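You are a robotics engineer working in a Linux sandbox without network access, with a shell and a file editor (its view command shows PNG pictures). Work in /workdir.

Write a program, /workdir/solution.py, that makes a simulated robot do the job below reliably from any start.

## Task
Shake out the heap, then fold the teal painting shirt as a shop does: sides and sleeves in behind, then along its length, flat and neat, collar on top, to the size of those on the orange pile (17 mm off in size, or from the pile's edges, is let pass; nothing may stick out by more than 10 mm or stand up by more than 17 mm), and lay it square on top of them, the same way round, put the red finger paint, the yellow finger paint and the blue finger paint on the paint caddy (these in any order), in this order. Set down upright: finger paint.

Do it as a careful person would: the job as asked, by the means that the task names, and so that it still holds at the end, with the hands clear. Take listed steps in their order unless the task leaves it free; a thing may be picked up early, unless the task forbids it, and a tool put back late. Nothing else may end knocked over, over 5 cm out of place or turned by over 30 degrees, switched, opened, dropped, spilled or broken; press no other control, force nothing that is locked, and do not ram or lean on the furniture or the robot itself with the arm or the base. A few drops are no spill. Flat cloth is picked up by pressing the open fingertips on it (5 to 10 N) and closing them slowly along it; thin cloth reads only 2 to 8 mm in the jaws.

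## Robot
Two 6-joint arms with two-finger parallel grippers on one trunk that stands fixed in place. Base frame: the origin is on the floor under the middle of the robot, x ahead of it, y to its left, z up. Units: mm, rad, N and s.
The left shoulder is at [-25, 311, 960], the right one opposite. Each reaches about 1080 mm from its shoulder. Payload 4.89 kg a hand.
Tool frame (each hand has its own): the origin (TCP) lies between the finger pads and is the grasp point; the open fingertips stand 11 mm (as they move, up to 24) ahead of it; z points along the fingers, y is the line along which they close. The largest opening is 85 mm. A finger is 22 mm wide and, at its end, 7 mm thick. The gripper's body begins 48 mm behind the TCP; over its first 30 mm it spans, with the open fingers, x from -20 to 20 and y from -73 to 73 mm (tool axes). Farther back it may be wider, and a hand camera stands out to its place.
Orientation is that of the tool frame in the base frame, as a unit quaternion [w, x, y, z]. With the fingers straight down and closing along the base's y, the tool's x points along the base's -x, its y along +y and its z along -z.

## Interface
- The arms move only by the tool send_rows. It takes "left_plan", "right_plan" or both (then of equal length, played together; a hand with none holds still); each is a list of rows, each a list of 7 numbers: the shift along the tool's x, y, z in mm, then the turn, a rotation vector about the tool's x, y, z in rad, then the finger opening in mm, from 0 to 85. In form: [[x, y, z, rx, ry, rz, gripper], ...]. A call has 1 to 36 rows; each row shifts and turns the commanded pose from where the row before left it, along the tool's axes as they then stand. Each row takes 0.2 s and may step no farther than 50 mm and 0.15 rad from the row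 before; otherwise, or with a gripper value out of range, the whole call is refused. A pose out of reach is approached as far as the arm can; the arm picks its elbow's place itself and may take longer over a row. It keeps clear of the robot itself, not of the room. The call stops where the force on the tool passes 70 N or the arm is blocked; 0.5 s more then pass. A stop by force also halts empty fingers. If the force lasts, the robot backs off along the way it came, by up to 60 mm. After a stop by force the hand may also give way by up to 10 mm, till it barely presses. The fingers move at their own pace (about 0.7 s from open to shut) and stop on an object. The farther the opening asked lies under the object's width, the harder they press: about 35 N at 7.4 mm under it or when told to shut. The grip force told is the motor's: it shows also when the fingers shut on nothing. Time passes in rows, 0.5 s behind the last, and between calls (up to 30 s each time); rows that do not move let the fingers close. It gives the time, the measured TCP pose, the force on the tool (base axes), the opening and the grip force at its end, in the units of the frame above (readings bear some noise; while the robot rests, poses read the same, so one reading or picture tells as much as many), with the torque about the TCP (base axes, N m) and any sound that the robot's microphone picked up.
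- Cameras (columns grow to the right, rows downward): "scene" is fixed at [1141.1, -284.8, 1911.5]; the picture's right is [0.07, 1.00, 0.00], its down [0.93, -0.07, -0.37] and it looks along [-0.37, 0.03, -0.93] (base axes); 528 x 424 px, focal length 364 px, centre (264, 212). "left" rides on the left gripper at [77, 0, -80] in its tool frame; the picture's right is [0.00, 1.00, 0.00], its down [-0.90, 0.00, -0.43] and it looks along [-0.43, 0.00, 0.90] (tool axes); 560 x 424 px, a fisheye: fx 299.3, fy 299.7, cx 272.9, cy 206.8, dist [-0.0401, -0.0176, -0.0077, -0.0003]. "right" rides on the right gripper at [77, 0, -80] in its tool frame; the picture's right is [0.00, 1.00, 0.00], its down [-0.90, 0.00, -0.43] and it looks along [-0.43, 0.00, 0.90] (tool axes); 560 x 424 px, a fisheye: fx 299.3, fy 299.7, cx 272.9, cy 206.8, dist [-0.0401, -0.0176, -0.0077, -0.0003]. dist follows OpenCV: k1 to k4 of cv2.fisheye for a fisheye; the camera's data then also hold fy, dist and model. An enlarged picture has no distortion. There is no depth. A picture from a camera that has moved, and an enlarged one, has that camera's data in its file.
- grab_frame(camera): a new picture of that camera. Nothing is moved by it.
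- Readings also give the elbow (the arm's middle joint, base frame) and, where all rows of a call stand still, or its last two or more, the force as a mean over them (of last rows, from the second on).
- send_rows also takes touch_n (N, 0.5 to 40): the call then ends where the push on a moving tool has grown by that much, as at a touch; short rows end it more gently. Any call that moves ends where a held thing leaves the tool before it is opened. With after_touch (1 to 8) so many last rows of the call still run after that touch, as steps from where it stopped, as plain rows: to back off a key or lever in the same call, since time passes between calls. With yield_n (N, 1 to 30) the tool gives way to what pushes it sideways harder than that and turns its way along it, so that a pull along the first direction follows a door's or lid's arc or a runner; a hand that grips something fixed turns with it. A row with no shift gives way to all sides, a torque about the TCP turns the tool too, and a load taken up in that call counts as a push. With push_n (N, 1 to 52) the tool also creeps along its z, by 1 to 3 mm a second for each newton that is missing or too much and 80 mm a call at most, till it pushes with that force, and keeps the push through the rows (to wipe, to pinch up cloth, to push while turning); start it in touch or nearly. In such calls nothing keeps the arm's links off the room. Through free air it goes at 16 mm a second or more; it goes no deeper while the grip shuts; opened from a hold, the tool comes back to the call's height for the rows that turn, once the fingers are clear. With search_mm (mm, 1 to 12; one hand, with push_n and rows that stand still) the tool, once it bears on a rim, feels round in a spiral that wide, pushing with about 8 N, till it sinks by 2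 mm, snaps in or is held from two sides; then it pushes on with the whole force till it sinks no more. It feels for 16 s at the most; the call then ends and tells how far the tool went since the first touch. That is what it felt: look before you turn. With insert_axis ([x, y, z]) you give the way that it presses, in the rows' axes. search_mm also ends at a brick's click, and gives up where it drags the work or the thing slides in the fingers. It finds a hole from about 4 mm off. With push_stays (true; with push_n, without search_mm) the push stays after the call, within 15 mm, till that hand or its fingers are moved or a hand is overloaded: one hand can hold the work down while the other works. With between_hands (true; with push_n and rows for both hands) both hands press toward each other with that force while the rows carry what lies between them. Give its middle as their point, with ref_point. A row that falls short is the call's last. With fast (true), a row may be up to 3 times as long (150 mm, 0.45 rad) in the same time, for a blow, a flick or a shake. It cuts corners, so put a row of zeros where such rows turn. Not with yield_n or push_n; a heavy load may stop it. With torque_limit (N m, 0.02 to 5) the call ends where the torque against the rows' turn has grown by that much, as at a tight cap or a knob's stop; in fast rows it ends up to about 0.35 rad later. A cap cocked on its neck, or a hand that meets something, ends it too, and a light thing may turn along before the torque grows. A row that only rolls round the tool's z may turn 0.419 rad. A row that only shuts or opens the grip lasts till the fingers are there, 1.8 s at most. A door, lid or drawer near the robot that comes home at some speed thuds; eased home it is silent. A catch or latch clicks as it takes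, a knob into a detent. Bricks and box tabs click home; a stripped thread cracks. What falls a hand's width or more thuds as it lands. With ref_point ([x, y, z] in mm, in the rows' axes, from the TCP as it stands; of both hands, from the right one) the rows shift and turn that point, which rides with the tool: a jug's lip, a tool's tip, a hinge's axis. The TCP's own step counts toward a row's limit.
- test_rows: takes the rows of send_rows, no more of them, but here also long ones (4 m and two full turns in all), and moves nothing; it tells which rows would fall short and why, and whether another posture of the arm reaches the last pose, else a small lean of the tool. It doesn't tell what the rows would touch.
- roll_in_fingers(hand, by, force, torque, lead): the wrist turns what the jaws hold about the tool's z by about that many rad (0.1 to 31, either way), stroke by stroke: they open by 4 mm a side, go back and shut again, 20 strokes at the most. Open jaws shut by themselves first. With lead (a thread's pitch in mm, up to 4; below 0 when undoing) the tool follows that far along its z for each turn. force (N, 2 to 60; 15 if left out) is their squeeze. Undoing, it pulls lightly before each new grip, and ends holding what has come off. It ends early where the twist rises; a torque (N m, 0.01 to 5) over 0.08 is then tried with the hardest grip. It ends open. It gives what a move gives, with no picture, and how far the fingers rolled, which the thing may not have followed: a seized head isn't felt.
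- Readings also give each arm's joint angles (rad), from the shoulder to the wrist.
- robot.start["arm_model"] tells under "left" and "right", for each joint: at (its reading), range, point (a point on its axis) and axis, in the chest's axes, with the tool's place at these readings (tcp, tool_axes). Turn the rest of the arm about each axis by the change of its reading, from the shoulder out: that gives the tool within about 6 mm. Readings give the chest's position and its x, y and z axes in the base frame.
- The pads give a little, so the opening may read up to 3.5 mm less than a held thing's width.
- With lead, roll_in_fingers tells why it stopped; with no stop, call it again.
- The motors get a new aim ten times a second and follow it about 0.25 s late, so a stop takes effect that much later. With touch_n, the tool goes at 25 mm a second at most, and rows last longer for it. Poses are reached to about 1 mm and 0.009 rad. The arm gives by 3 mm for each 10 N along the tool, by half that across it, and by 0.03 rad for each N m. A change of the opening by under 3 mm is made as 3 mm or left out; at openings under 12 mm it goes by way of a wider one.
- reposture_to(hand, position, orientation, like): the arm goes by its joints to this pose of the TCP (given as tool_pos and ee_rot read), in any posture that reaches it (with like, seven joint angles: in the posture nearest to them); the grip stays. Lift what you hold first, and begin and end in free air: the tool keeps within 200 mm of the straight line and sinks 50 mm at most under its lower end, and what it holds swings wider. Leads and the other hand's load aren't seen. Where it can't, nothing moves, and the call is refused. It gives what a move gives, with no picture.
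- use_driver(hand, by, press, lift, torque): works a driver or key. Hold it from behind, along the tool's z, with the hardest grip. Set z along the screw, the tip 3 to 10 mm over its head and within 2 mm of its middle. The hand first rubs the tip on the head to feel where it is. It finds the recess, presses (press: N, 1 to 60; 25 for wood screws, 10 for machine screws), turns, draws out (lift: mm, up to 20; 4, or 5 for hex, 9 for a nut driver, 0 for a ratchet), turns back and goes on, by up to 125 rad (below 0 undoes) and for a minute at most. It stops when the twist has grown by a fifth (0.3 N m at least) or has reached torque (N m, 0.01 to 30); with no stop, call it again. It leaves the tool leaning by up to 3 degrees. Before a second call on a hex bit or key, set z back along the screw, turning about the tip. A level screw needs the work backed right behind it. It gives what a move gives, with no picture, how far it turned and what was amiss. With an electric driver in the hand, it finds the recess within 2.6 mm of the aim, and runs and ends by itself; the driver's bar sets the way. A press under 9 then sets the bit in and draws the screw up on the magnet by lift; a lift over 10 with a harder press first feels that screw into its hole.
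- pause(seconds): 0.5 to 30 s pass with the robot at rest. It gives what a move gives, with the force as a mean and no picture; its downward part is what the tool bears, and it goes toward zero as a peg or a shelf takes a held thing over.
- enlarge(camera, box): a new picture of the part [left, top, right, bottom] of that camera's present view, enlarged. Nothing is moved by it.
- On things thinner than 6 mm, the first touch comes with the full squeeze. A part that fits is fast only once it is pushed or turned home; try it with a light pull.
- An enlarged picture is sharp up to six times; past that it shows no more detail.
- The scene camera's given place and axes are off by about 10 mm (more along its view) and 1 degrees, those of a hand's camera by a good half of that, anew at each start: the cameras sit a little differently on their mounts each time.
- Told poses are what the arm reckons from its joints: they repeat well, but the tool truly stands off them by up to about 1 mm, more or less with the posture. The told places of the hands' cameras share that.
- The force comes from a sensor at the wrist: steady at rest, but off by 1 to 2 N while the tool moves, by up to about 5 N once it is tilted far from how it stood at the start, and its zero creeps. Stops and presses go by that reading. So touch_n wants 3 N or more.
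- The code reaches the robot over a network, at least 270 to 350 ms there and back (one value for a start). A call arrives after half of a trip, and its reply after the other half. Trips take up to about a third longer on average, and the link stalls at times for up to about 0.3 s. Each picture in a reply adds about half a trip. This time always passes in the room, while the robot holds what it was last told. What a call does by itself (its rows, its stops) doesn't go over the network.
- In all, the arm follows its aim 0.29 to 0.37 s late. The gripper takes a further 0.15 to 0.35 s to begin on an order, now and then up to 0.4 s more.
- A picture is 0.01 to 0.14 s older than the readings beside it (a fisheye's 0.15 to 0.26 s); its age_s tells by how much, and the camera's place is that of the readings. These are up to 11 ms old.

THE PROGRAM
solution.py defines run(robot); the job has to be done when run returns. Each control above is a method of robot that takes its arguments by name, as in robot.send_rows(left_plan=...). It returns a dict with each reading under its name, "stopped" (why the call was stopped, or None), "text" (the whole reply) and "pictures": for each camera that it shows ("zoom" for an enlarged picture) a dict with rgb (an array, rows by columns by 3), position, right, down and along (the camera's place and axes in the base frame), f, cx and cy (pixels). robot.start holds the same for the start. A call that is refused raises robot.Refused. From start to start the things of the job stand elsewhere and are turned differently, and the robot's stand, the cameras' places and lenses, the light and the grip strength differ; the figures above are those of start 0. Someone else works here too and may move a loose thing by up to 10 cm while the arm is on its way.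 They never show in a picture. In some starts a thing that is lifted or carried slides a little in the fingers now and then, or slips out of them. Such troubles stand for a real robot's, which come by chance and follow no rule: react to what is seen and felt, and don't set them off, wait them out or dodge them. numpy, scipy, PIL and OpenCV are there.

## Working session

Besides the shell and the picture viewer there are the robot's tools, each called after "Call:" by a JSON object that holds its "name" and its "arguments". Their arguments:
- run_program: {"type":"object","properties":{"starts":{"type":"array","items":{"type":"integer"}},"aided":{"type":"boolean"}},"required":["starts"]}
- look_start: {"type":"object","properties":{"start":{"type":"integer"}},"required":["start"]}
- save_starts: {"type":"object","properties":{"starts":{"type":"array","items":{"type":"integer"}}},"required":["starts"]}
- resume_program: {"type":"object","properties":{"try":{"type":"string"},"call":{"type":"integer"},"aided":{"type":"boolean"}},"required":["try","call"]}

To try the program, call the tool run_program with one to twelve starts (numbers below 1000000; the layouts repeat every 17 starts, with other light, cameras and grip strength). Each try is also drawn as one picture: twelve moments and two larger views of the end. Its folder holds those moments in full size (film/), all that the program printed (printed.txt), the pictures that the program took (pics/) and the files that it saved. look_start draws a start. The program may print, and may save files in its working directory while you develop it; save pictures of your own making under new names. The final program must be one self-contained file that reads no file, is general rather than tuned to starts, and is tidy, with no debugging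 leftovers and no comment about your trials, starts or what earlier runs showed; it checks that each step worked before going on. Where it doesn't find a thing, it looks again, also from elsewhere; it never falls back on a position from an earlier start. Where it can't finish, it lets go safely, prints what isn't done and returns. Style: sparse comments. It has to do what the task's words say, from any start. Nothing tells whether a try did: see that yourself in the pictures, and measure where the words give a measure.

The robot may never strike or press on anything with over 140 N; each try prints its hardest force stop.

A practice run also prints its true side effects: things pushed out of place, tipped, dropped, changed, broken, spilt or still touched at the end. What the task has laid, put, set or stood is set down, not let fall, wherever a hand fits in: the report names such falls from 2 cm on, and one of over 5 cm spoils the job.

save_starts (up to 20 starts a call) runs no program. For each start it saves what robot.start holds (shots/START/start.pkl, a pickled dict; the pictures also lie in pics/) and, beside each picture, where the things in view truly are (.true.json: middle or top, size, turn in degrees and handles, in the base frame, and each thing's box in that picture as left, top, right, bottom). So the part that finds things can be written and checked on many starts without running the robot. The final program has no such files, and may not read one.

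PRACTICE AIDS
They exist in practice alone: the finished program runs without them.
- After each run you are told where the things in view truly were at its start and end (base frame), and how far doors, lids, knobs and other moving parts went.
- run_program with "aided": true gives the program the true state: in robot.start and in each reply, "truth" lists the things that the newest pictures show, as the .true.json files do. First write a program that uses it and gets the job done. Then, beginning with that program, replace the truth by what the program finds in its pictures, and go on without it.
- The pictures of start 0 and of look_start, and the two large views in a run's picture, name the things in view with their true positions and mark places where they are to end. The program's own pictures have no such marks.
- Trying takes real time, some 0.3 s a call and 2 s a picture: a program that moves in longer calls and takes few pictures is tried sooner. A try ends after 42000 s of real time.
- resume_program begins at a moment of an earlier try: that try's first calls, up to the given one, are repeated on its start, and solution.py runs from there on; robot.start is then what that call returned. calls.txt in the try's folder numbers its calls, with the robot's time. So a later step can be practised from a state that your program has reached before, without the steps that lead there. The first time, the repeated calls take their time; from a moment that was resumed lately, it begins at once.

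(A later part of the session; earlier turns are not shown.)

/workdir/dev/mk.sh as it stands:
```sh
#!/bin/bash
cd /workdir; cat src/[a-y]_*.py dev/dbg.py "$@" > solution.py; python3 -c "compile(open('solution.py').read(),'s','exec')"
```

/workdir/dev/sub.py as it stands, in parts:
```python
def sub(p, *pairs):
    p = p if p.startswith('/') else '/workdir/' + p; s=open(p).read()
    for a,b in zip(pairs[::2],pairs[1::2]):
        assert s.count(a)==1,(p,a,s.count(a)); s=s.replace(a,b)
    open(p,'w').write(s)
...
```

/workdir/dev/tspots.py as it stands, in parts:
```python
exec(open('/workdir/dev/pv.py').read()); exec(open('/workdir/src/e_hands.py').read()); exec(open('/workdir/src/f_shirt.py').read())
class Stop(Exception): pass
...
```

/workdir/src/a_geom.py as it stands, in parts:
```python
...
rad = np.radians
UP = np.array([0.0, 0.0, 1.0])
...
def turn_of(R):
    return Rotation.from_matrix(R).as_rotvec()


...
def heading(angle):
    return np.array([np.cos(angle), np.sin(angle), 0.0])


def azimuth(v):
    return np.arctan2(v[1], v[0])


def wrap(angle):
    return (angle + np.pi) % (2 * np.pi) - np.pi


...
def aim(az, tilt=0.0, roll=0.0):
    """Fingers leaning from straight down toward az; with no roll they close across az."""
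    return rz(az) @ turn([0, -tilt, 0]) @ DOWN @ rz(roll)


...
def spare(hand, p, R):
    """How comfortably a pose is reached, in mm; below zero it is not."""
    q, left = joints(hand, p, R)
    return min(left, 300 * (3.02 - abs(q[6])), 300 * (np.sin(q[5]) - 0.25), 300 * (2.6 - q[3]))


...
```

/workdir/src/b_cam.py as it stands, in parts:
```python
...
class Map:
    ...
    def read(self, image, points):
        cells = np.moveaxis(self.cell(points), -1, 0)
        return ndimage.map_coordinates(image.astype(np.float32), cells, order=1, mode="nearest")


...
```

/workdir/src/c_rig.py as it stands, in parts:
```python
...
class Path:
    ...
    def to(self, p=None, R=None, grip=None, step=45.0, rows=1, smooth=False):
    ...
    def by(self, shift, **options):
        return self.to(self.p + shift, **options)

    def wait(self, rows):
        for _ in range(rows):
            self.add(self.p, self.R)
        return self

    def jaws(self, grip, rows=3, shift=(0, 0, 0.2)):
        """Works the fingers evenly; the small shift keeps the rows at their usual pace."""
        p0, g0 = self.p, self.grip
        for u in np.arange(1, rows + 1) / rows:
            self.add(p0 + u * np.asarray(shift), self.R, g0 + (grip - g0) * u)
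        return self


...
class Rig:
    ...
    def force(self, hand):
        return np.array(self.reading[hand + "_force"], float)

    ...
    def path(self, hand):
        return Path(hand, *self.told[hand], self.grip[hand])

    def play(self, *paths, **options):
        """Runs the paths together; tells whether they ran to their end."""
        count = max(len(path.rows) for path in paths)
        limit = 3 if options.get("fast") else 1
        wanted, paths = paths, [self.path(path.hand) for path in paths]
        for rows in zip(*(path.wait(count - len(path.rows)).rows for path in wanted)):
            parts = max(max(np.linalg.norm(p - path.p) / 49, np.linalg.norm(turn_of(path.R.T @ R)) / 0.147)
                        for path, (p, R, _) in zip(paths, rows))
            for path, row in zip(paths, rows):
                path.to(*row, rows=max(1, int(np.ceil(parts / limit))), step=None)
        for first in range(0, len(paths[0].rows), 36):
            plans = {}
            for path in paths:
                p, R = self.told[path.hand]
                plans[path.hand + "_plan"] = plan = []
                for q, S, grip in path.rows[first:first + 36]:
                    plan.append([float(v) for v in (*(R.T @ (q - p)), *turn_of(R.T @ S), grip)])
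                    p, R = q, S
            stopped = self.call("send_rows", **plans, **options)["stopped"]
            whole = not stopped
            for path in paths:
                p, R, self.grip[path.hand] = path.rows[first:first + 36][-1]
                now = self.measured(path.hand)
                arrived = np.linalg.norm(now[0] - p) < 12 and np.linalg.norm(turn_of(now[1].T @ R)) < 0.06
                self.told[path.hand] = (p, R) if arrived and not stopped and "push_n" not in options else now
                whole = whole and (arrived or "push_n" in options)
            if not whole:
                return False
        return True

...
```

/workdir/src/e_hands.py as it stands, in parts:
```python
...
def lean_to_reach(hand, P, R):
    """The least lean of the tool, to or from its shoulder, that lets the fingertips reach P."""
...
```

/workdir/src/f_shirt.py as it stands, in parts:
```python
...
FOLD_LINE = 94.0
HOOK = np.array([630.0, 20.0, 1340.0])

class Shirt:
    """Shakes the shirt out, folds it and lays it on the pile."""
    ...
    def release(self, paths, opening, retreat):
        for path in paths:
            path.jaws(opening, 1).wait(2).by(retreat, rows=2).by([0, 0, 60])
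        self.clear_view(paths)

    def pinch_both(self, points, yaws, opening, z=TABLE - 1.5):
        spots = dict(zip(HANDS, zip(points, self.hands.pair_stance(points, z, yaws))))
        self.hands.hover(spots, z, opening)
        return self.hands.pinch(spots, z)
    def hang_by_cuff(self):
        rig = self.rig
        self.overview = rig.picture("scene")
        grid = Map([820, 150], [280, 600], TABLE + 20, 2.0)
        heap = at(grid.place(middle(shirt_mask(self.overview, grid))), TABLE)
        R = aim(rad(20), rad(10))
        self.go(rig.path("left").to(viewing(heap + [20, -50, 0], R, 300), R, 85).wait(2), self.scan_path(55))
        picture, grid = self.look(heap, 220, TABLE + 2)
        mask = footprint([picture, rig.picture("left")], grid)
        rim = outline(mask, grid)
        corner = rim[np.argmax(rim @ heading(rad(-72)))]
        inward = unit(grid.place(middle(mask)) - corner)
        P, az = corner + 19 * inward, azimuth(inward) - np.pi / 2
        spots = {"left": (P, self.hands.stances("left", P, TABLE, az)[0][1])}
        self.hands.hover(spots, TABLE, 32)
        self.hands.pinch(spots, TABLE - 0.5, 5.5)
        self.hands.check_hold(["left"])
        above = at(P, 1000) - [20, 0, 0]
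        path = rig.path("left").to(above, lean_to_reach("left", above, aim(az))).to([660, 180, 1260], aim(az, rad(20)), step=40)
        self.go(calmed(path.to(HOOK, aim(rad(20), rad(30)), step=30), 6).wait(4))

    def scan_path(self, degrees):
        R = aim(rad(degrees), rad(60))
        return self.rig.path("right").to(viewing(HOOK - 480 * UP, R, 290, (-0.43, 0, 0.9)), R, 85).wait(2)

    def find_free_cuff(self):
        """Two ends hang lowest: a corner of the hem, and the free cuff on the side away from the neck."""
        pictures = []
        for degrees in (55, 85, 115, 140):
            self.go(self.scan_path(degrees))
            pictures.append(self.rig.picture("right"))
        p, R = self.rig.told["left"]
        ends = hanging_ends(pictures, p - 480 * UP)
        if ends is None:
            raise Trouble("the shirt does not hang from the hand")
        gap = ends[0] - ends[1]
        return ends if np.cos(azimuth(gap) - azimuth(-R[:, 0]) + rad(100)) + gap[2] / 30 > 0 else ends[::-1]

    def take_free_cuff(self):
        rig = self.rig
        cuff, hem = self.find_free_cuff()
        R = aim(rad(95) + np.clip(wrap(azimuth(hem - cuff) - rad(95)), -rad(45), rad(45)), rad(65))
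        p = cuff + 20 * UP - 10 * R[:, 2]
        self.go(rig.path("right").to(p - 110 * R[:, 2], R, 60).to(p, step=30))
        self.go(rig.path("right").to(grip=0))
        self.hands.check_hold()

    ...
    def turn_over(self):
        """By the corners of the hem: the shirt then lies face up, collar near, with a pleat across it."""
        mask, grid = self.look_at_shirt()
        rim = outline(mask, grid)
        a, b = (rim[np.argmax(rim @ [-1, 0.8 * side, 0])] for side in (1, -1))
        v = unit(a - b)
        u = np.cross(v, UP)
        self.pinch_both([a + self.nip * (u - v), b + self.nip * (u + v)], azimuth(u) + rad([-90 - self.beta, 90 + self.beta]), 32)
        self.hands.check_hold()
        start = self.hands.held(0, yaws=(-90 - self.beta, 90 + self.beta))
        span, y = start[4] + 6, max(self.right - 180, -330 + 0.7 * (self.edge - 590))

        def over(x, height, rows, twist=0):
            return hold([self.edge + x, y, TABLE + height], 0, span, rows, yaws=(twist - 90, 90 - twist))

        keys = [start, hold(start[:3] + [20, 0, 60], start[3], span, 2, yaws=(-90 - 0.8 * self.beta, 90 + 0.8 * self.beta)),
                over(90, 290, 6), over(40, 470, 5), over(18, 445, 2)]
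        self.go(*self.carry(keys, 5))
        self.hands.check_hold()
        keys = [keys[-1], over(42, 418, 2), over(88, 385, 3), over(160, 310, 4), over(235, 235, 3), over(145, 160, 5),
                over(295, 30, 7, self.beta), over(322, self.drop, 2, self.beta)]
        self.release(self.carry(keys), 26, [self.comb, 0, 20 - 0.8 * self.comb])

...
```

```bash
cd /workdir && cat dev/dry.py dev/hook.py dev/pv.py dev/stages.py dev/sub.py; ls runs/016_start52; cat runs/016_start52/calls.txt | tail -20; tail -30 runs/016_start52/log.txt | cut -c1-260
```

```text
"""Dry run of solution.py against a fake robot that follows the rows, with made-up shirt masks."""
import sys, pickle, json, os, numpy as np
from scipy.spatial.transform import Rotation as Ro
src = open('/workdir/solution.py').read()
class Fake:
    class Refused(Exception): pass
    def __init__(f, s):
        f.start = pickle.load(open(f'/workdir/shots/{s}/start.pkl', 'rb')); f.st = dict(f.start); f.t = 0; f.st.pop('pictures')
        f.things = json.load(open(f'/workdir/shots/{s}/pics/000_scene.true.json'))['things']; f.st['stopped'] = None
    def send_rows(f, fast=False, touch_n=None, **k):
        for h in ('left', 'right'):
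            if h + '_plan' not in k: continue
            w, x, y, z = f.st[h + '_ee_rot']; R = Ro.from_quat([x, y, z, w]); p = np.array(f.st[h + '_tool_pos']); rows = k[h + '_plan']; assert len(rows) <= 36
            for i, r in enumerate(rows):
                if np.linalg.norm(r[:3]) > 50 * (3 if fast else 1) or np.linalg.norm(r[3:6]) > .15 * (3 if fast else 1): print('TOO LONG', h, i, np.round(r, 2), 't', f.t)
                p = p + R.apply(r[:3]); R = R * Ro.from_rotvec(r[3:6])
            x, y, z, w = R.as_quat(); f.st[h + '_ee_rot'] = [w, x, y, z]; f.st[h + '_tool_pos'] = list(p); f.st[h + '_opening'] = max(3.4, rows[-1][6]); f.st[h + '_force'] = [0, 0, 6 * (p[2] < 770)]
        f.t += .2 * len(rows) + 1.2; f.st['time'] = round(f.t, 1); return dict(f.st)
    def grab_frame(f, camera): return dict(f.st, pictures={camera: f.start['pictures'][camera]})
    def enlarge(f, camera, box): return dict(f.st, pictures={'zoom': f.start['pictures'][camera]})
    def pause(f, seconds): return dict(f.st)
os.makedirs('/tmp/dry', exist_ok=True); os.chdir('/tmp/dry')
for s in (range(17) if sys.argv[1] == 'all' else map(int, sys.argv[1].split(','))):
    open('log.txt', 'w').close(); g = {}; exec(src, g); F = Fake(s); g['F'] = F; g['LAYOUT'] = s; exec(open('/workdir/dev/hook.py').read(), g); g['run'](F)
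    print('#', s, 't', round(F.t), ''.join('\n' + l[:170].rstrip() for l in open('log.txt') if len(sys.argv) > 2 or any(w in l for w in ('SPARE', 'SHORT', 'TROUBLE'))))
calibrate = lambda *a: None
dump = lambda: None
_fe = find_edge
find_edge = lambda p, y: 591 if _fe(p, y) < 615 else 641
_fp = footprint
footprint = lambda pics, grid: _fp(pics[:1], grid)
Shirt.find_free_cuff = lambda s: (HOOK + [0, -35, -480], HOOK + [0, 30, -520])
_look = Shirt.look_at_shirt
def _fake(s):
    grid = Map([s.edge + 190, s.right - 190], [260, 330], 744); x, y = grid.points[..., 0] - s.edge, grid.points[..., 1]
    if TAG[0] == 'turn_over': yc = max(s.right - 185, -375); m = (x > 35) & (x < 330) & (abs(y - yc) < 165)
    elif TAG[0] == 'fold_sides' and s.rig.grip['left'] < 1: m = (x > 90) & (x < 235) & (abs(y - s.rig.told['left'][0][1] + 185) < 215)
    elif TAG[0] == 'fold_sides': yc = max(s.right - 180, -330 + 0.7 * (s.edge - 590)); m = (x > 35 + 0.6 * abs(abs(y - yc) - 55)) & (x < 335) & (abs(y - yc) < 162)
    else: top = s.lefty + 46; m = (x > 22) & (x < 204) & (y < top) & (y > top - 435)
    return m, grid
Shirt.look_at_shirt = _fake
_rel = Shirt.release
def _r(s, paths, *a): s.lefty = paths[0].p[1] + 20 * paths[0].R[1, 2]; _rel(s, paths, *a)
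Shirt.release = _r
"""Helpers to look at the pictures of dev runs."""
import pickle, sys, numpy as np, glob
from PIL import Image, ImageDraw
exec(''.join(open(f).read() for f in sorted(glob.glob('/workdir/src/[a-d]_*.py'))))
def load(run): return pickle.load(open(f'/workdir/runs/{run}/pics.pkl', 'rb'))
def pic(e): return Picture(e['data'], e['cam'], e['mounts'])
def teal(e):
    for t in e['truth'] or []:
        if 'teal' in t['name']: return t
def top(e, centre, half, z=744, step=1.0):
    g = Map(centre, half, z, step); return pic(e).sample(g.points)[::-1, ::-1].copy(), g
def px(g, p):
    c = g.cell(p); return (g.shape[1] - 1 - c[..., 1], g.shape[0] - 1 - c[..., 0])
def label(a, t):
    i = Image.fromarray(a) if isinstance(a, np.ndarray) else a; d = ImageDraw.Draw(i); d.rectangle([0, 0, 6 * len(t) + 4, 11], fill=0); d.text((2, 0), t, fill=(255, 255, 0)); return i
def mont(ims, cols, out, scale=1.0):
    w = max(i.width for i in ims); h = max(i.height for i in ims); M = Image.new('RGB', (w * cols, h * -(-len(ims) // cols)))
    for k, i in enumerate(ims): M.paste(i, (k % cols * w, k // cols * h))
    M.resize((int(M.width * scale), int(M.height * scale)), Image.LANCZOS).save(out)
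def runs(n): return sorted((d.split('/')[-1] for d in glob.glob(f'/workdir/runs/{n:03d}_*')), key=lambda s: int(s.split('start')[1].split('_')[0]))
exec(open('/workdir/dev/pv.py').read())
n = int(sys.argv[1]); tags = sys.argv[2].split(','); sel = sys.argv[3].split(',') if len(sys.argv) > 3 else None
ims = []
for tag in tags:
    for r in runs(n):
        s = r.split('start')[1]
        if sel and s not in sel: continue
        es = [e for e in load(r) if e['tag'] == tag and e['zoom']]
        if not es: continue
        e = es[0]; c = pic(e).on_plane([e['data']['rgb'].shape[1] / 2, e['data']['rgb'].shape[0] / 2], 744)
        a, g = top(e, c, [250, 310] if tag != 'end' else [190, 190], 744 if tag != 'end' else 785, 1.0 if tag != 'end' else 0.8); im = label(a, f'{s} {tag}'); d = ImageDraw.Draw(im); T = teal(e)
        if T:
            for k, p in enumerate(T['own_corners'] + [T['neck']]):
                x, y = px(g, np.array(p)); d.ellipse([x - 3, y - 3, x + 3, y + 3], fill='red'); d.text((x + 4, y), '0123n'[k], fill='white')
        ims.append(im)
mont(ims, 4, '/workdir/pics/st.png', float(sys.argv[4]) if len(sys.argv) > 4 else 0.7)
def sub(p, *pairs):
    p = p if p.startswith('/') else '/workdir/' + p; s=open(p).read()
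    for a,b in zip(pairs[::2],pairs[1::2]):
        assert s.count(a)==1,(p,a,s.count(a)); s=s.replace(a,b)
    open(p,'w').write(s)
def between(p, a, b, new):
    p = '/workdir/' + p; s=open(p).read(); i=s.index(a); j=s.index(b, i+1) if b else len(s); open(p,'w').write(s[:i]+new+s[j:])
calls.txt
film
film.png
log.txt
pics
pics.pkl
printed.txt
solution.py
14 19.3 s grab_frame
15 24.0 s send_rows
16 24.3 s enlarge
17 24.9 s grab_frame
18 27.7 s send_rows
19 30.1 s send_rows
20 36.2 s send_rows
21 43.8 s send_rows
22 45.4 s send_rows
23 45.8 s grab_frame
24 48.2 s send_rows
25 48.6 s grab_frame
26 51.0 s send_rows
27 51.4 s grab_frame
28 53.5 s send_rows
29 53.9 s grab_frame
30 57.3 s send_rows
31 59.9 s send_rows
32 65.3 s send_rows
33 65.7 s grab_frame
10 send r3 t=15.0 |l[736,336,1014]F[1,0,1]o85.1|r[769,-178,977]F[1,0,1]o85.1
edge 642.0 right 93 pile [927, 200, 774] 0.2
variant 1 beta 45 18 25 0 drag False fold 56 8
== hang_by_cuff
15 send r4 t=24.0 |l[886,441,961]F[0,1,0]o85.1|r[526,-128,910]F[3,0,2]o85.1
  spots ('left', [910, 403, 742], 'az', 25, 'tilt', 0)
18 send r11 t=27.7 |l[910,403,805]F[1,0,0]o31.9
19 send r34 t=30.1 |l[911,403,766]F[0,0,5]o31.9 T[781,479,742][858,499,741][915,396,741][809,568,741][956,467,742] 0.2 847
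20 send r95 t=36.2 |l[912,403,767]F[1,-1,5]o3.5 T[781,479,742][858,499,741][914,404,740][809,568,741][956,467,742] 0.2 847
21 send r111 t=43.8 |l[629,20,1340]F[0,2,-1]o3.5 T[655,57,829][657,-11,987][644,26,1319][654,-13,857][602,66,1084] 0.09 1326
== take_free_cuff
== find_free_cuff
22 send r33 t=45.4 |r[527,-128,909]F[2,0,3]o85.1 T[652,60,829][662,-8,987][644,26,1319][658,-9,857][600,63,1084] 0.09 1326
23 grab r11 t=None  T[654,58,829][659,-10,987][644,26,1319][655,-11,857][601,65,1084] 0.09 1326
24 send r49 t=48.2 |r[615,-160,909]F[2,0,3]o85.1 T[654,58,829][659,-10,987][644,26,1319][656,-11,857][601,66,1084] 0.09 1326
25 grab r11 t=None  T[654,59,829][659,-10,987][644,25,1319][656,-11,857][601,65,1084] 0.09 1326
26 send r41 t=51.0 |r[706,-143,909]F[2,-1,2]o85.1 T[654,58,828][659,-10,986][644,25,1318][655,-12,856][601,65,1083] 0.09 1326
27 grab r9 t=None  T[653,58,828][659,-10,986][644,25,1318][655,-11,856][601,65,1084] 0.09 1326
   SPARE find_free_cuff right 3 / 6 -13 [768, -96, 909] [ 0.06  1.39  0.    0.    0.49  0.93 -2.7 ] -13
28 send r31 t=53.5 |r[763,-100,909]F[1,-1,2]o85.1 T[653,59,828][660,-10,986][644,25,1318][656,-11,856][602,65,1083] 0.09 1326
29 grab r10 t=None  T[654,59,828][659,-10,987][644,25,1318][656,-10,856][601,65,1084] 0.09 1326
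  -> find_free_cuff [[665.73156452 -27.11846878 846.36912035]
 [658.90354783  62.28845473 832.5700343 ]]
30 send r81 t=57.3 |r[664,-36,870]F[2,-1,3]o60.1 T[654,59,828][659,-10,987][644,25,1318][657,-11,856][601,65,1083] 0.09 1326
31 send r75 t=59.9 |r[663,-36,870]F[2,-2,3]o3.5 T[651,60,828][665,-11,987][644,25,1318][661,-11,858][602,64,1083] 0.09 1326
== shake_and_spread
32 send r183 t=65.3 |l[572,113,1140]F[0,0,0]o3.3|r[560,-294,1140]F[0,0,0]o3.5 T[576,-280,835][562,23,794][572,116,1113][559,-293,1112][549,-94,1007] 0.2 1152
   SHORT shake_and_spread [[572, 113, 1140], [572, -297, 1140]]
TROUBLE an arm was stopped
33 grab r15 t=None  T[581,-281,835][562,23,794][572,116,1113][559,-293,1112][551,-94,1007] 0.2 1152
```

```bash
cd /workdir && for s in 51 52 53 54 55 56 57 58 59 61 62 65; do echo "# $s"; grep -A1 -E 'SPARE|SHORT' runs/016_start$s/log.txt | cut -c1-130; done; grep -n "def \|class " dev/lib0.py | head -40
```

```text
# 51
   SPARE find_free_cuff right 3 / 6 -13 [768, -96, 909] [ 0.06  1.39  0.    0.    0.49  0.93 -2.7 ] -13
28 send r43 t=47.3 |r[763,-99,909]F[-3,-1,-1]o85.2 T[604,45,858][704,49,1017][646,25,1317][702,48,880][615,-9,1099] 0.1 1337
--
   SPARE take_free_cuff right 2 / 7 -72 [793, -11, 945] [ 0.15  1.38  0.    0.    0.42  0.83 -2.7 ] -72
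30 send r46 t=49.6 |r[762,-97,910]F[-3,-1,-2]o60.4 T[604,45,858][703,49,1017][646,25,1317][702,48,880][615,-10,1099] 0.1 1337
   SHORT take_free_cuff [[716, 53, 899]]
TROUBLE an arm was stopped
# 52
   SPARE find_free_cuff right 3 / 6 -13 [768, -96, 909] [ 0.06  1.39  0.    0.    0.49  0.93 -2.7 ] -13
28 send r31 t=53.5 |r[763,-100,909]F[1,-1,2]o85.1 T[653,59,828][660,-10,986][644,25,1318][656,-11,856][602,65,1083] 0.09 1326
--
   SHORT shake_and_spread [[572, 113, 1140], [572, -297, 1140]]
TROUBLE an arm was stopped
# 53
   SPARE find_free_cuff right 3 / 6 -13 [768, -96, 909] [ 0.06  1.39  0.    0.    0.49  0.93 -2.7 ] -13
28 send r25 t=49.6 |r[763,-99,909]F[1,2,1]o85.1 T[606,58,853][684,54,1012][641,26,1324][698,31,873][618,-4,1091] 0.1 1337
--
   SPARE take_free_cuff right 1 / 6 -63 [789, -28, 937] [ 0.13  1.39  0.    0.    0.42  0.84 -2.71] -63
30 send r45 t=51.9 |r[762,-97,910]F[1,1,2]o60.4 T[605,58,853][684,54,1012][641,25,1324][697,32,873][618,-4,1091] 0.1 1336
   SHORT take_free_cuff [[713, 36, 891]]
TROUBLE an arm was stopped
# 54
   SPARE find_free_cuff right 3 / 6 -13 [768, -96, 909] [ 0.06  1.39  0.    0.    0.49  0.93 -2.7 ] -13
28 send r43 t=48.6 |r[763,-100,909]F[0,2,-2]o85.1 T[625,48,858][700,3,1015][645,26,1323][707,39,876][625,1,1090] 0.1 1339
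--
   SPARE take_free_cuff right 1 / 6 -70 [794, -19, 941] [ 0.14  1.38  0.    0.    0.42  0.83 -2.7 ] -70
30 send r30 t=50.9 |r[763,-97,910]F[1,2,-2]o60.5 T[623,48,858][700,3,1015][645,26,1323][706,39,876][625,1,1090] 0.1 1339
   SHORT take_free_cuff [[717, 45, 894]]
TROUBLE an arm was stopped
# 55
   SPARE find_free_cuff right 3 / 6 -13 [768, -96, 909] [ 0.06  1.39  0.    0.    0.49  0.93 -2.7 ] -13
28 send r26 t=50.2 |r[763,-99,909]F[0,2,4]o85.2 T[622,82,832][618,0,986][646,27,1321][668,-15,859][601,58,1080] 0.1 1326
--
   SHORT shake_and_spread [[522, 102, 1140], [522, -308, 1140]]
TROUBLE an arm was stopped
# 56
   SPARE find_free_cuff right 3 / 6 -13 [768, -96, 909] [ 0.06  1.39  0.    0.    0.49  0.93 -2.7 ] -13
29 send r50 t=47.6 |r[763,-100,908]F[2,6,4]o85.2 T[604,29,857][692,18,1012][638,23,1322][699,51,870][617,-13,1082] 0.1 1339
--
   SHORT shake_and_spread [[521, -170, 1140], [521, -580, 1140]]
TROUBLE an arm was stopped
# 57
   SPARE find_free_cuff right 3 / 6 -13 [768, -96, 909] [ 0.06  1.39  0.    0.    0.49  0.93 -2.7 ] -13
28 send r69 t=52.2 |r[763,-99,908]F[-5,-1,-1]o85.1 T[642,67,845][658,-17,1003][644,26,1321][673,-4,871][602,50,1086] 0.1 1331
--
   SHORT shake_and_spread [[523, -170, 1140], [523, -580, 1140]]
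TROUBLE an arm was stopped
# 58
   SPARE find_free_cuff right 3 / 6 -13 [768, -96, 909] [ 0.06  1.39  0.    0.    0.49  0.93 -2.7 ] -13
28 send r32 t=49.7 |r[763,-100,909]F[-1,-2,2]o85.2 T[657,63,813][640,-14,970][641,27,1304][620,-5,850][598,75,1082] 0.09 1323
--
   SHORT shake_and_spread [[569, 116, 1140], [569, -294, 1140]]
TROUBLE an arm was stopped
# 59
   SPARE find_free_cuff right 3 / 6 -13 [768, -96, 909] [ 0.06  1.39  0.    0.    0.49  0.93 -2.7 ] -13
28 send r84 t=52.0 |r[764,-100,909]F[1,0,0]o85.2 T[648,54,843][685,7,1002][645,26,1319][683,-3,867][604,61,1087] 0.09 1331
--
   SPARE take_free_cuff right 0 / 6 -1 [767, -94, 920] [ 0.05  1.39  0.    0.    0.47  0.85 -2.67] -1
30 send r86 t=54.8 |r[700,-18,883]F[3,-1,0]o60.3 T[647,54,843][685,7,1001][645,27,1318][683,-3,867][604,61,1087] 0.09 1331
--
   SHORT shake_and_spread [[520, -112, 1140], [520, -522, 1140]]
TROUBLE an arm was stopped
# 61
   SPARE find_free_cuff right 3 / 6 -13 [768, -96, 909] [ 0.06  1.39  0.    0.    0.49  0.93 -2.7 ] -13
29 send r43 t=48.0 |r[763,-99,908]F[0,-1,-2]o85.3 T[606,40,855][684,14,1012][647,8,1313][703,45,866][617,-17,1079] 0.1 1336
--
   SPARE take_free_cuff right 2 / 7 -66 [788, -11, 933] [ 0.15  1.39  0.    0.    0.43  0.83 -2.7 ] -66
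31 send r30 t=50.4 |r[762,-96,909]F[0,0,-3]o60.5 T[605,41,856][684,14,1012][646,8,1313][704,46,867][617,-17,1079] 0.1 1336
   SHORT take_free_cuff [[712, 53, 886]]
TROUBLE an arm was stopped
# 62
   SPARE find_free_cuff right 3 / 6 -13 [768, -96, 909] [ 0.06  1.39  0.    0.    0.49  0.93 -2.7 ] -13
29 send r43 t=52.3 |r[763,-100,909]F[1,-2,3]o85.3 T[609,42,846][647,-12,1004][650,27,1318][705,39,870][613,-1,1094] 0.1 1331
--
   SPARE take_free_cuff right 1 / 6 -74 [800, -23, 934] [ 0.13  1.39  0.    0.    0.43  0.84 -2.71] -74
31 send r50 t=54.7 |r[763,-98,910]F[1,-2,4]o60.5 T[609,42,846][646,-12,1004][650,27,1319][704,38,870][612,-2,1094] 0.1 1332
   SHORT take_free_cuff [[723, 41, 888]]
TROUBLE an arm was stopped
# 65
   SPARE find_free_cuff right 3 / 6 -13 [768, -96, 909] [ 0.06  1.39  0.    0.    0.49  0.93 -2.7 ] -13
29 send r38 t=52.5 |r[763,-100,908]F[1,1,2]o85.2 T[665,51,811][594,17,968][642,25,1302][604,-10,848][620,80,1081] 0.1 1322
--
   SHORT shake_and_spread [[522, -29, 1140], [522, -439, 1140]]
TROUBLE an arm was stopped
6:def quat_R(q): return Rot.from_quat([q[1], q[2], q[3], q[0]]).as_matrix()
7:def R_quat(R):
9:def rz(a): return Rot.from_rotvec([0, 0, a]).as_matrix()
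10:def ry(a): return Rot.from_rotvec([0, a, 0]).as_matrix()
11:def rx(a): return Rot.from_rotvec([a, 0, 0]).as_matrix()
12:def unit(v):
14:def frame(z, y):
17:def log(*a):
19:def I(v): return [int(round(x)) for x in v]
20:def ease(u): return u * u * (3 - 2 * u)
22:class Bot:
23:    def __init__(s, robot):
26:    def pos(s, h): return np.array(s.last[h + '_tool_pos'], float)
27:    def R(s, h): return quat_R(s.last[h + '_ee_rot'])
28:    def call(s, name, **k):
38:    def rows(s, h, poses):
43:    def go(s, left=None, right=None, step=45., turn=.14, n=1, hold=0, smooth=False, **k):
57:    def play(s, paths, **k):
65:    def zoom(s, box, cam='scene'): return s.call('enlarge', camera=cam, box=[int(v) for v in box])['pictures']['zoom']
66:    def shot(s, cam='scene'): return s.call('grab_frame', camera=cam)['pictures'][cam]
68:def project(c, P):
74:def box_of(c, p, r):
78:def joints(h, p, R, flip=1):
92:def outward(h, p):
95:def pose(az, tilt=0., roll=0.):
98:def shirt(b):
101:def pinch(b, h, p, R, opening=60, push=7, n=6):
106:def view(target, R, dist):
```

```bash
cd /workdir && for r in 016 015; do for d in runs/${r}_start*; do echo -n "$(basename $d) "; grep -m1 'spots' $d/log.txt | cut -c1-70 | tr '\n' ' '; awk '/== take_free_cuff/{print prev; exit} /T\[/{prev=$0}' $d/log.txt | sed 's/.*|l/l/' | cut -c1-140; done; done; cat runs/015_start34/solution.py | grep -n "HOOK"
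```

```text
016_start51   spots ('left', [778, 144, 742], 'az', 24, 'tilt', 0) l[630,21,1340]F[0,0,2]o2.4 T[604,46,858][704,51,1017][647,26,1317][702,51,880][616,-10,1099] 0.1 1337
016_start52   spots ('left', [910, 403, 742], 'az', 25, 'tilt', 0) l[629,20,1340]F[0,2,-1]o3.5 T[655,57,829][657,-11,987][644,26,1319][654,-13,857][602,66,1084] 0.09 1326
016_start53   spots ('left', [783, 346, 742], 'az', 14, 'tilt', 0) l[628,21,1340]F[1,-1,0]o3.0 T[605,55,853][683,57,1011][641,25,1324][698,37,872][622,-5,1090] 0.1 1336
016_start54   spots ('left', [909, 100, 742], 'az', 27, 'tilt', 0) l[630,20,1340]F[1,0,0]o2.8 T[625,47,858][702,5,1016][645,26,1323][707,42,876][627,-1,1090] 0.1 1339
016_start55   spots ('left', [781, 341, 742], 'az', 14, 'tilt', 0) l[630,20,1340]F[-1,1,1]o3.6 T[636,92,833][614,11,986][646,27,1321][657,-12,858][609,69,1082] 0.1 1326
016_start56   spots ('left', [836, 44, 742], 'az', 16, 'tilt', 0) l[630,20,1340]F[-1,0,-2]o3.3 T[604,33,857][692,17,1012][639,23,1322][702,49,870][616,-13,1082] 0.1 1339
016_start57   spots ('left', [789, 47, 742], 'az', 23, 'tilt', 0) l[630,20,1340]F[-1,2,-1]o3.0 T[643,72,846][653,-15,1002][644,26,1321][668,-2,870][603,55,1086] 0.1 1331
016_start58   spots ('left', [843, 402, 742], 'az', 25, 'tilt', 0) l[629,20,1340]F[0,0,-2]o3.6 T[660,56,813][636,-17,970][641,26,1304][616,-9,850][601,75,1082] 0.09 1323
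016_start59   spots ('left', [836, 142, 742], 'az', 19, 'tilt', 0) l[629,20,1340]F[1,1,-1]o2.7 T[653,58,844][679,2,1001][645,26,1319][675,-6,867][610,72,1088] 0.09 1331
016_start61   spots ('left', [909, 302, 742], 'az', 4, 'tilt', 0) l[631,21,1340]F[0,-1,0]o2.4 T[608,43,855][684,12,1012][647,8,1313][706,41,867][615,-16,1079] 0.1 1336
016_start62   spots ('left', [868, 146, 742], 'az', 48, 'tilt', 0) l[630,19,1340]F[1,-1,0]o3.1 T[610,43,847][646,-12,1004][651,26,1319][705,38,870][613,-2,1094] 0.1 1332
016_start65   spots ('left', [837, 251, 742], 'az', 24, 'tilt', 0) l[630,20,1340]F[1,1,-2]o4.0 T[665,44,810][590,27,968][642,24,1302][592,0,848][631,81,1082] 0.09 1322
015_start34   spots ('left', [785, 143, 742], 'az', 7, 'tilt', 0) l[520,60,1334]F[0,-1,-1]o3.2 T[545,109,827][490,121,985][522,65,1310][529,26,855][479,89,1083] 0.1 1322
015_start35   spots ('left', [912, 402, 742], 'az', 25, 'tilt', 0) l[519,60,1334]F[0,-1,-1]o2.9 T[503,82,835][567,88,995][520,62,1311][565,82,855][470,17,1081] 0.1 1321
015_start36   spots ('left', [786, 347, 742], 'az', 7, 'tilt', 0) l[519,60,1335]F[0,0,0]o2.4 T[535,119,831][528,20,990][521,62,1310][533,30,857][458,74,1083] 0.11 1320
015_start37   spots ('left', [911, 101, 742], 'az', 25, 'tilt', 0) l[520,60,1335]F[0,1,0]o2.8 T[508,83,830][553,40,990][521,63,1312][550,35,852][447,30,1084] 0.1 1323
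015_start38   spots ('left', [781, 342, 742], 'az', 20, 'tilt', 0) l[520,61,1335]F[0,0,-1]o3.5 T[508,109,835][567,56,994][521,64,1312][567,67,855][451,40,1079] 0.1 1322
015_start39   spots ('left', [838, 50, 742], 'az', 26, 'tilt', 0) l[520,60,1335]F[0,0,-1]o2.9 T[478,31,865][554,60,1019][521,49,1301][553,99,868][503,19,1079] 0.1 1331
015_start40   spots ('left', [793, 48, 742], 'az', 14, 'tilt', 0) l[520,60,1335]F[0,0,-1]o3.1 T[466,73,833][535,52,985][522,63,1314][562,61,852][460,31,1077] 0.11 1320
015_start41   spots ('left', [842, 402, 742], 'az', 28, 'tilt', 0) l[520,60,1335]F[0,0,0]o3.1 T[507,122,827][550,50,984][520,64,1309][548,40,853][454,65,1085] 0.1 1323
015_start42   spots ('left', [850, 152, 742], 'az', 27, 'tilt', 0) l[520,61,1335]F[0,0,0]o3.9 T[505,97,854][565,70,1011][537,48,1303][575,80,864][463,39,1077] 0.1 1324
015_start43   spots ('left', [863, 157, 742], 'az', 26, 'tilt', 0) l[519,60,1334]F[0,1,-1]o2.9 T[520,92,828][546,29,988][521,63,1308][548,39,852][442,73,1082] 0.1 1321
015_start45 015_start47   spots ('left', [900, 395, 742], 'az', -1, 'tilt', 0) l[519,60,1334]F[-1,1,0]o3.2 T[560,118,827][472,37,988][521,62,1310][522,27,852][455,84,1086] 0.11 1319
702:HOOK = np.array([520.0, 60.0, 1335.0])
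792:        self.go(calmed(path.to(HOOK, aim(az + rad(45)), step=30), 6).wait(4))
796:        return self.rig.path("right").to(viewing(HOOK - 470 * UP, R, 290, (-0.43, 0, 0.9)), R, 85).wait(2)
```

```bash
cd /workdir
python3 - <<'E'
exec(open('/workdir/dev/sub.py').read())
sub('src/c_rig.py', '''                arrived = np.linalg.norm(now[0] - p) < 12 and np.linalg.norm(turn_of(now[1].T @ R)) < 0.06
                self.told[path.hand] = (p, R) if arrived and not stopped and "push_n" not in options else now
                whole = whole and (arrived or "push_n" in options)
''', '''                give = 0.45 * np.linalg.norm(self.force(path.hand))
                miss = max(np.linalg.norm(now[0] - p), 200 * np.linalg.norm(turn_of(now[1].T @ R))) - give
                self.told[path.hand] = now if stopped or miss > 3 else (p, R)
                whole = whole and miss < 15
''')
sub('src/f_shirt.py', 'HOOK = np.array([630.0, 20.0, 1340.0])', 'HOOK = np.array([580.0, 20.0, 1340.0])',
 'path.to(HOOK, aim(rad(20), rad(30)), step=30)', 'path.to(HOOK, aim(rad(20), rad(15)), step=30)',
 'azimuth(-R[:, 0]) + rad(100))', 'azimuth(-R[:, 0]) + rad(75))',
 '''        R = aim(rad(95) + np.clip(wrap(azimuth(hem - cuff) - rad(95)), -rad(45), rad(45)), rad(65))
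        p = cuff + 20 * UP - 10 * R[:, 2]
''', '''        for az in sorted(rad(np.arange(50, 141, 5)), key=lambda az: abs(wrap(az - azimuth(hem - cuff)))):
            R = aim(az, rad(65))
            p = cuff + 20 * UP - 10 * R[:, 2]
            if min(spare("right", p - back * R[:, 2], R) for back in (0, 55, 110)) > 10:
                break
''')
sub('dev/hook.py', "Shirt.find_free_cuff = lambda s: (HOOK + [0, -35, -480], HOOK + [0, 30, -520])",
'''_cuff = Shirt.find_free_cuff
_az = rad([-135, -90, -45, 15][LAYOUT % 4])
hanging_ends = lambda *a: np.array([HOOK + [8, 0, -480] + 65 * heading(_az), HOOK + [8, 0, -500] - 40 * heading(_az)])''')
E
dev/mk.sh dev/e11.py && time python3 dev/dry.py all
```

```text
# 0 t 151 
   SPARE hang_by_cuff right 7 / 18 -3 [476, -128, 909] [-0.05  0.4   0.    2.61  3.76  0.75 -0.67] 600
   SPARE find_free_cuff right 0 / 3 -3 [476, -128, 909] [-0.05  0.4   0.    2.61  3.76  0.75 -0.67] 600
# 1 t 151 
   SPARE hang_by_cuff right 8 / 16 -3 [476, -128, 909] [-0.05  0.4   0.    2.61  3.76  0.75 -0.67] 600
   SPARE find_free_cuff right 0 / 3 -3 [476, -128, 909] [-0.05  0.4   0.    2.61  3.76  0.75 -0.67] 600
# 2 t 152 
   SPARE hang_by_cuff right 7 / 17 -3 [476, -128, 909] [-0.05  0.4   0.    2.61  3.76  0.75 -0.67] 600
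   SPARE find_free_cuff right 0 / 3 -3 [476, -128, 909] [-0.05  0.4   0.    2.61  3.76  0.75 -0.67] 600
# 3 t 149 
   SPARE hang_by_cuff right 9 / 19 -3 [476, -128, 909] [-0.05  0.4   0.    2.61  3.76  0.75 -0.67] 600
   SPARE find_free_cuff right 0 / 3 -3 [476, -128, 909] [-0.05  0.4   0.    2.61  3.76  0.75 -0.67] 600
   SPARE turn_over left 30 / 44 -3 [975, -135, 799] [ 0.42  1.65  0.    0.    2.45  1.56 -1.15] -3
   SPARE turn_over right 32 / 44 0 [987, -448, 828] [-0.17  1.41  0.    0.06  1.51  1.57 -1.75] 0
# 4 t 153 
   SPARE hang_by_cuff right 8 / 17 -3 [476, -128, 909] [-0.05  0.4   0.    2.61  3.76  0.75 -0.67] 600
   SPARE find_free_cuff right 0 / 3 -3 [476, -128, 909] [-0.05  0.4   0.    2.61  3.76  0.75 -0.67] 600
# 5 t 151 
   SPARE hang_by_cuff right 9 / 19 -3 [476, -128, 909] [-0.05  0.4   0.    2.61  3.76  0.75 -0.67] 600
   SPARE find_free_cuff right 0 / 3 -3 [476, -128, 909] [-0.05  0.4   0.    2.61  3.76  0.75 -0.67] 600
# 6 t 153 
   SPARE hang_by_cuff right 8 / 19 -3 [476, -128, 909] [-0.05  0.4   0.    2.61  3.76  0.75 -0.67] 600
   SPARE find_free_cuff right 0 / 3 -3 [476, -128, 909] [-0.05  0.4   0.    2.61  3.76  0.75 -0.67] 600
# 7 t 150 
   SPARE hang_by_cuff right 8 / 16 -3 [476, -128, 909] [-0.05  0.4   0.    2.61  3.76  0.75 -0.67] 600
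   SPARE find_free_cuff right 0 / 3 -3 [476, -128, 909] [-0.05  0.4   0.    2.61  3.76  0.75 -0.67] 600
   SPARE turn_over left 32 / 44 0 [983, 72, 827] [ 0.22  1.48  0.    0.    1.76  1.57 -1.35] 0
# 8 t 152 
   SPARE hang_by_cuff right 7 / 18 -3 [476, -128, 909] [-0.05  0.4   0.    2.61  3.76  0.75 -0.67] 600
   SPARE find_free_cuff right 0 / 3 -3 [476, -128, 909] [-0.05  0.4   0.    2.61  3.76  0.75 -0.67] 600
# 9 t 151 
   SPARE hang_by_cuff right 7 / 18 -3 [476, -128, 909] [-0.05  0.4   0.    2.61  3.76  0.75 -0.67] 600
   SPARE find_free_cuff right 0 / 3 -3 [476, -128, 909] [-0.05  0.4   0.    2.61  3.76  0.75 -0.67] 600
# 10 t 151 
   SPARE hang_by_cuff right 7 / 17 -3 [476, -128, 909] [-0.05  0.4   0.    2.61  3.76  0.75 -0.67] 600
   SPARE find_free_cuff right 0 / 3 -3 [476, -128, 909] [-0.05  0.4   0.    2.61  3.76  0.75 -0.67] 600
# 11 t 152 
   SPARE hang_by_cuff right 8 / 19 -3 [476, -128, 909] [-0.05  0.4   0.    2.61  3.76  0.75 -0.67] 600
   SPARE find_free_cuff right 0 / 3 -3 [476, -128, 909] [-0.05  0.4   0.    2.61  3.76  0.75 -0.67] 600
# 12 t 152 
   SPARE hang_by_cuff right 7 / 19 -3 [476, -128, 909] [-0.05  0.4   0.    2.61  3.76  0.75 -0.67] 600
   SPARE find_free_cuff right 0 / 3 -3 [476, -128, 909] [-0.05  0.4   0.    2.61  3.76  0.75 -0.67] 600
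# 13 t 153 
   SPARE hang_by_cuff right 8 / 16 -3 [476, -128, 909] [-0.05  0.4   0.    2.61  3.76  0.75 -0.67] 600
   SPARE find_free_cuff right 0 / 3 -3 [476, -128, 909] [-0.05  0.4   0.    2.61  3.76  0.75 -0.67] 600
# 14 t 150 
   SPARE hang_by_cuff right 7 / 18 -3 [476, -128, 909] [-0.05  0.4   0.    2.61  3.76  0.75 -0.67] 600
   SPARE find_free_cuff right 0 / 3 -3 [476, -128, 909] [-0.05  0.4   0.    2.61  3.76  0.75 -0.67] 600
   SPARE turn_over left 32 / 44 0 [932, -70, 840] [ 0.38  1.48  0.    0.    1.83  1.57 -1.19] 0
# 15 t 150 
   SPARE hang_by_cuff right 7 / 17 -3 [476, -128, 909] [-0.05  0.4   0.    2.61  3.76  0.75 -0.67] 600
   SPARE find_free_cuff right 0 / 3 -3 [476, -128, 909] [-0.05  0.4   0.    2.61  3.76  0.75 -0.67] 600
   SPARE turn_over left 32 / 44 -2 [981, 10, 845] [ 0.29  1.48  0.    0.    1.87  1.57 -1.29] -2
# 16 t 151 
   SPARE hang_by_cuff right 8 / 16 -3 [476, -128, 909] [-0.05  0.4   0.    2.61  3.76  0.75 -0.67] 600
   SPARE find_free_cuff right 0 / 3 -3 [476, -128, 909] [-0.05  0.4   0.    2.61  3.76  0.75 -0.67] 600
real	0m27.707s
user	0m27.249s
sys	0m0.632s
```

```bash
cd /workdir && python3 - <<'E'
exec(open('/workdir/dev/sub.py').read())
sub('src/f_shirt.py', 'self.scan_path(55))', 'self.scan_path(62))', 'for degrees in (55, 85, 115, 140):', 'for degrees in (62, 88, 114, 140):',
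 '.by(retreat, rows=2).by([0, 0, 60])', '.by(retreat, rows=2).by([-35, 0, 60])')
E
dev/mk.sh dev/e11.py && time python3 dev/dry.py all
```

```text
# 0 t 150 
   SPARE fold_sides right 11 / 37 -6 [545, -540, 846] [-0.84  0.61  0.    2.62  3.98  0.92  1.  ] 604
# 1 t 150 
# 2 t 151 
   SPARE fold_sides right 13 / 37 -8 [543, -353, 855] [-0.23  0.53  0.    2.63  4.02  1.4   1.16] 607
# 3 t 149 
   SPARE turn_over left 30 / 44 -3 [975, -135, 799] [ 0.42  1.65  0.    0.    2.45  1.56 -1.15] -3
# 4 t 152 
   SPARE fold_sides right 13 / 37 0 [543, -322, 855] [-0.12  0.53  0.    2.6   4.01  1.49  1.23] 597
# 5 t 151 
   SPARE gap fold_sides -4 11 / 37 [545, -299, 846] [545, -671, 846]
# 6 t 152 
# 7 t 150 
# 8 t 152 
   SPARE fold_sides right 11 / 37 -16 [545, -484, 846] [-0.69  0.64  0.    2.65  4.12  1.03  1.12] 617
# 9 t 151 
   SPARE fold_sides right 11 / 37 -15 [545, -494, 846] [-0.72  0.64  0.    2.65  4.1   1.01  1.1 ] 615
# 10 t 150 
# 11 t 152 
# 12 t 152 
   SPARE fold_sides right 11 / 37 0 [545, -563, 846] [-0.89  0.59  0.    2.6   3.92  0.89  0.95] 596
# 13 t 153 
# 14 t 150 
   SPARE fold_sides right 12 / 37 -18 [544, -429, 850] [-0.5   0.59  0.    2.66  4.1   1.18  1.11] 620
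# 15 t 150 
# 16 t 151 
real	0m27.590s
user	0m27.371s
sys	0m0.540s
```

```bash
cd /workdir && python3 - <<'E'
exec(open('/workdir/dev/sub.py').read())
sub('src/f_shirt.py', '''            path.jaws(opening, 1).wait(2).by(retreat, rows=2).by([-35, 0, 60])
''', '''            path.jaws(opening, 1).wait(2)
            for shift in (retreat, 60 * UP):
                P = path.p + 20 * path.R[:, 2] + shift
                R = lean_to_reach(path.hand, P, path.R)
                path.to(P - 20 * R[:, 2], R, rows=2)
''', "-330 + 0.7 * (self.edge - 590))", "-330 + 0.9 * (self.edge - 590))")
sub('dev/hook.py', "-330 + 0.7 *", "-330 + 0.9 *")
E
dev/mk.sh dev/e11.py && time python3 dev/dry.py all
```

```text
# 0 t 151 
# 1 t 151 
# 2 t 152 
# 3 t 149 
# 4 t 153 
# 5 t 151 
# 6 t 153 
# 7 t 150 
# 8 t 152 
# 9 t 151 
# 10 t 151 
# 11 t 152 
# 12 t 152 
# 13 t 153 
# 14 t 150 
# 15 t 150 
# 16 t 151 
real	0m27.690s
user	0m27.388s
sys	0m0.611s
```

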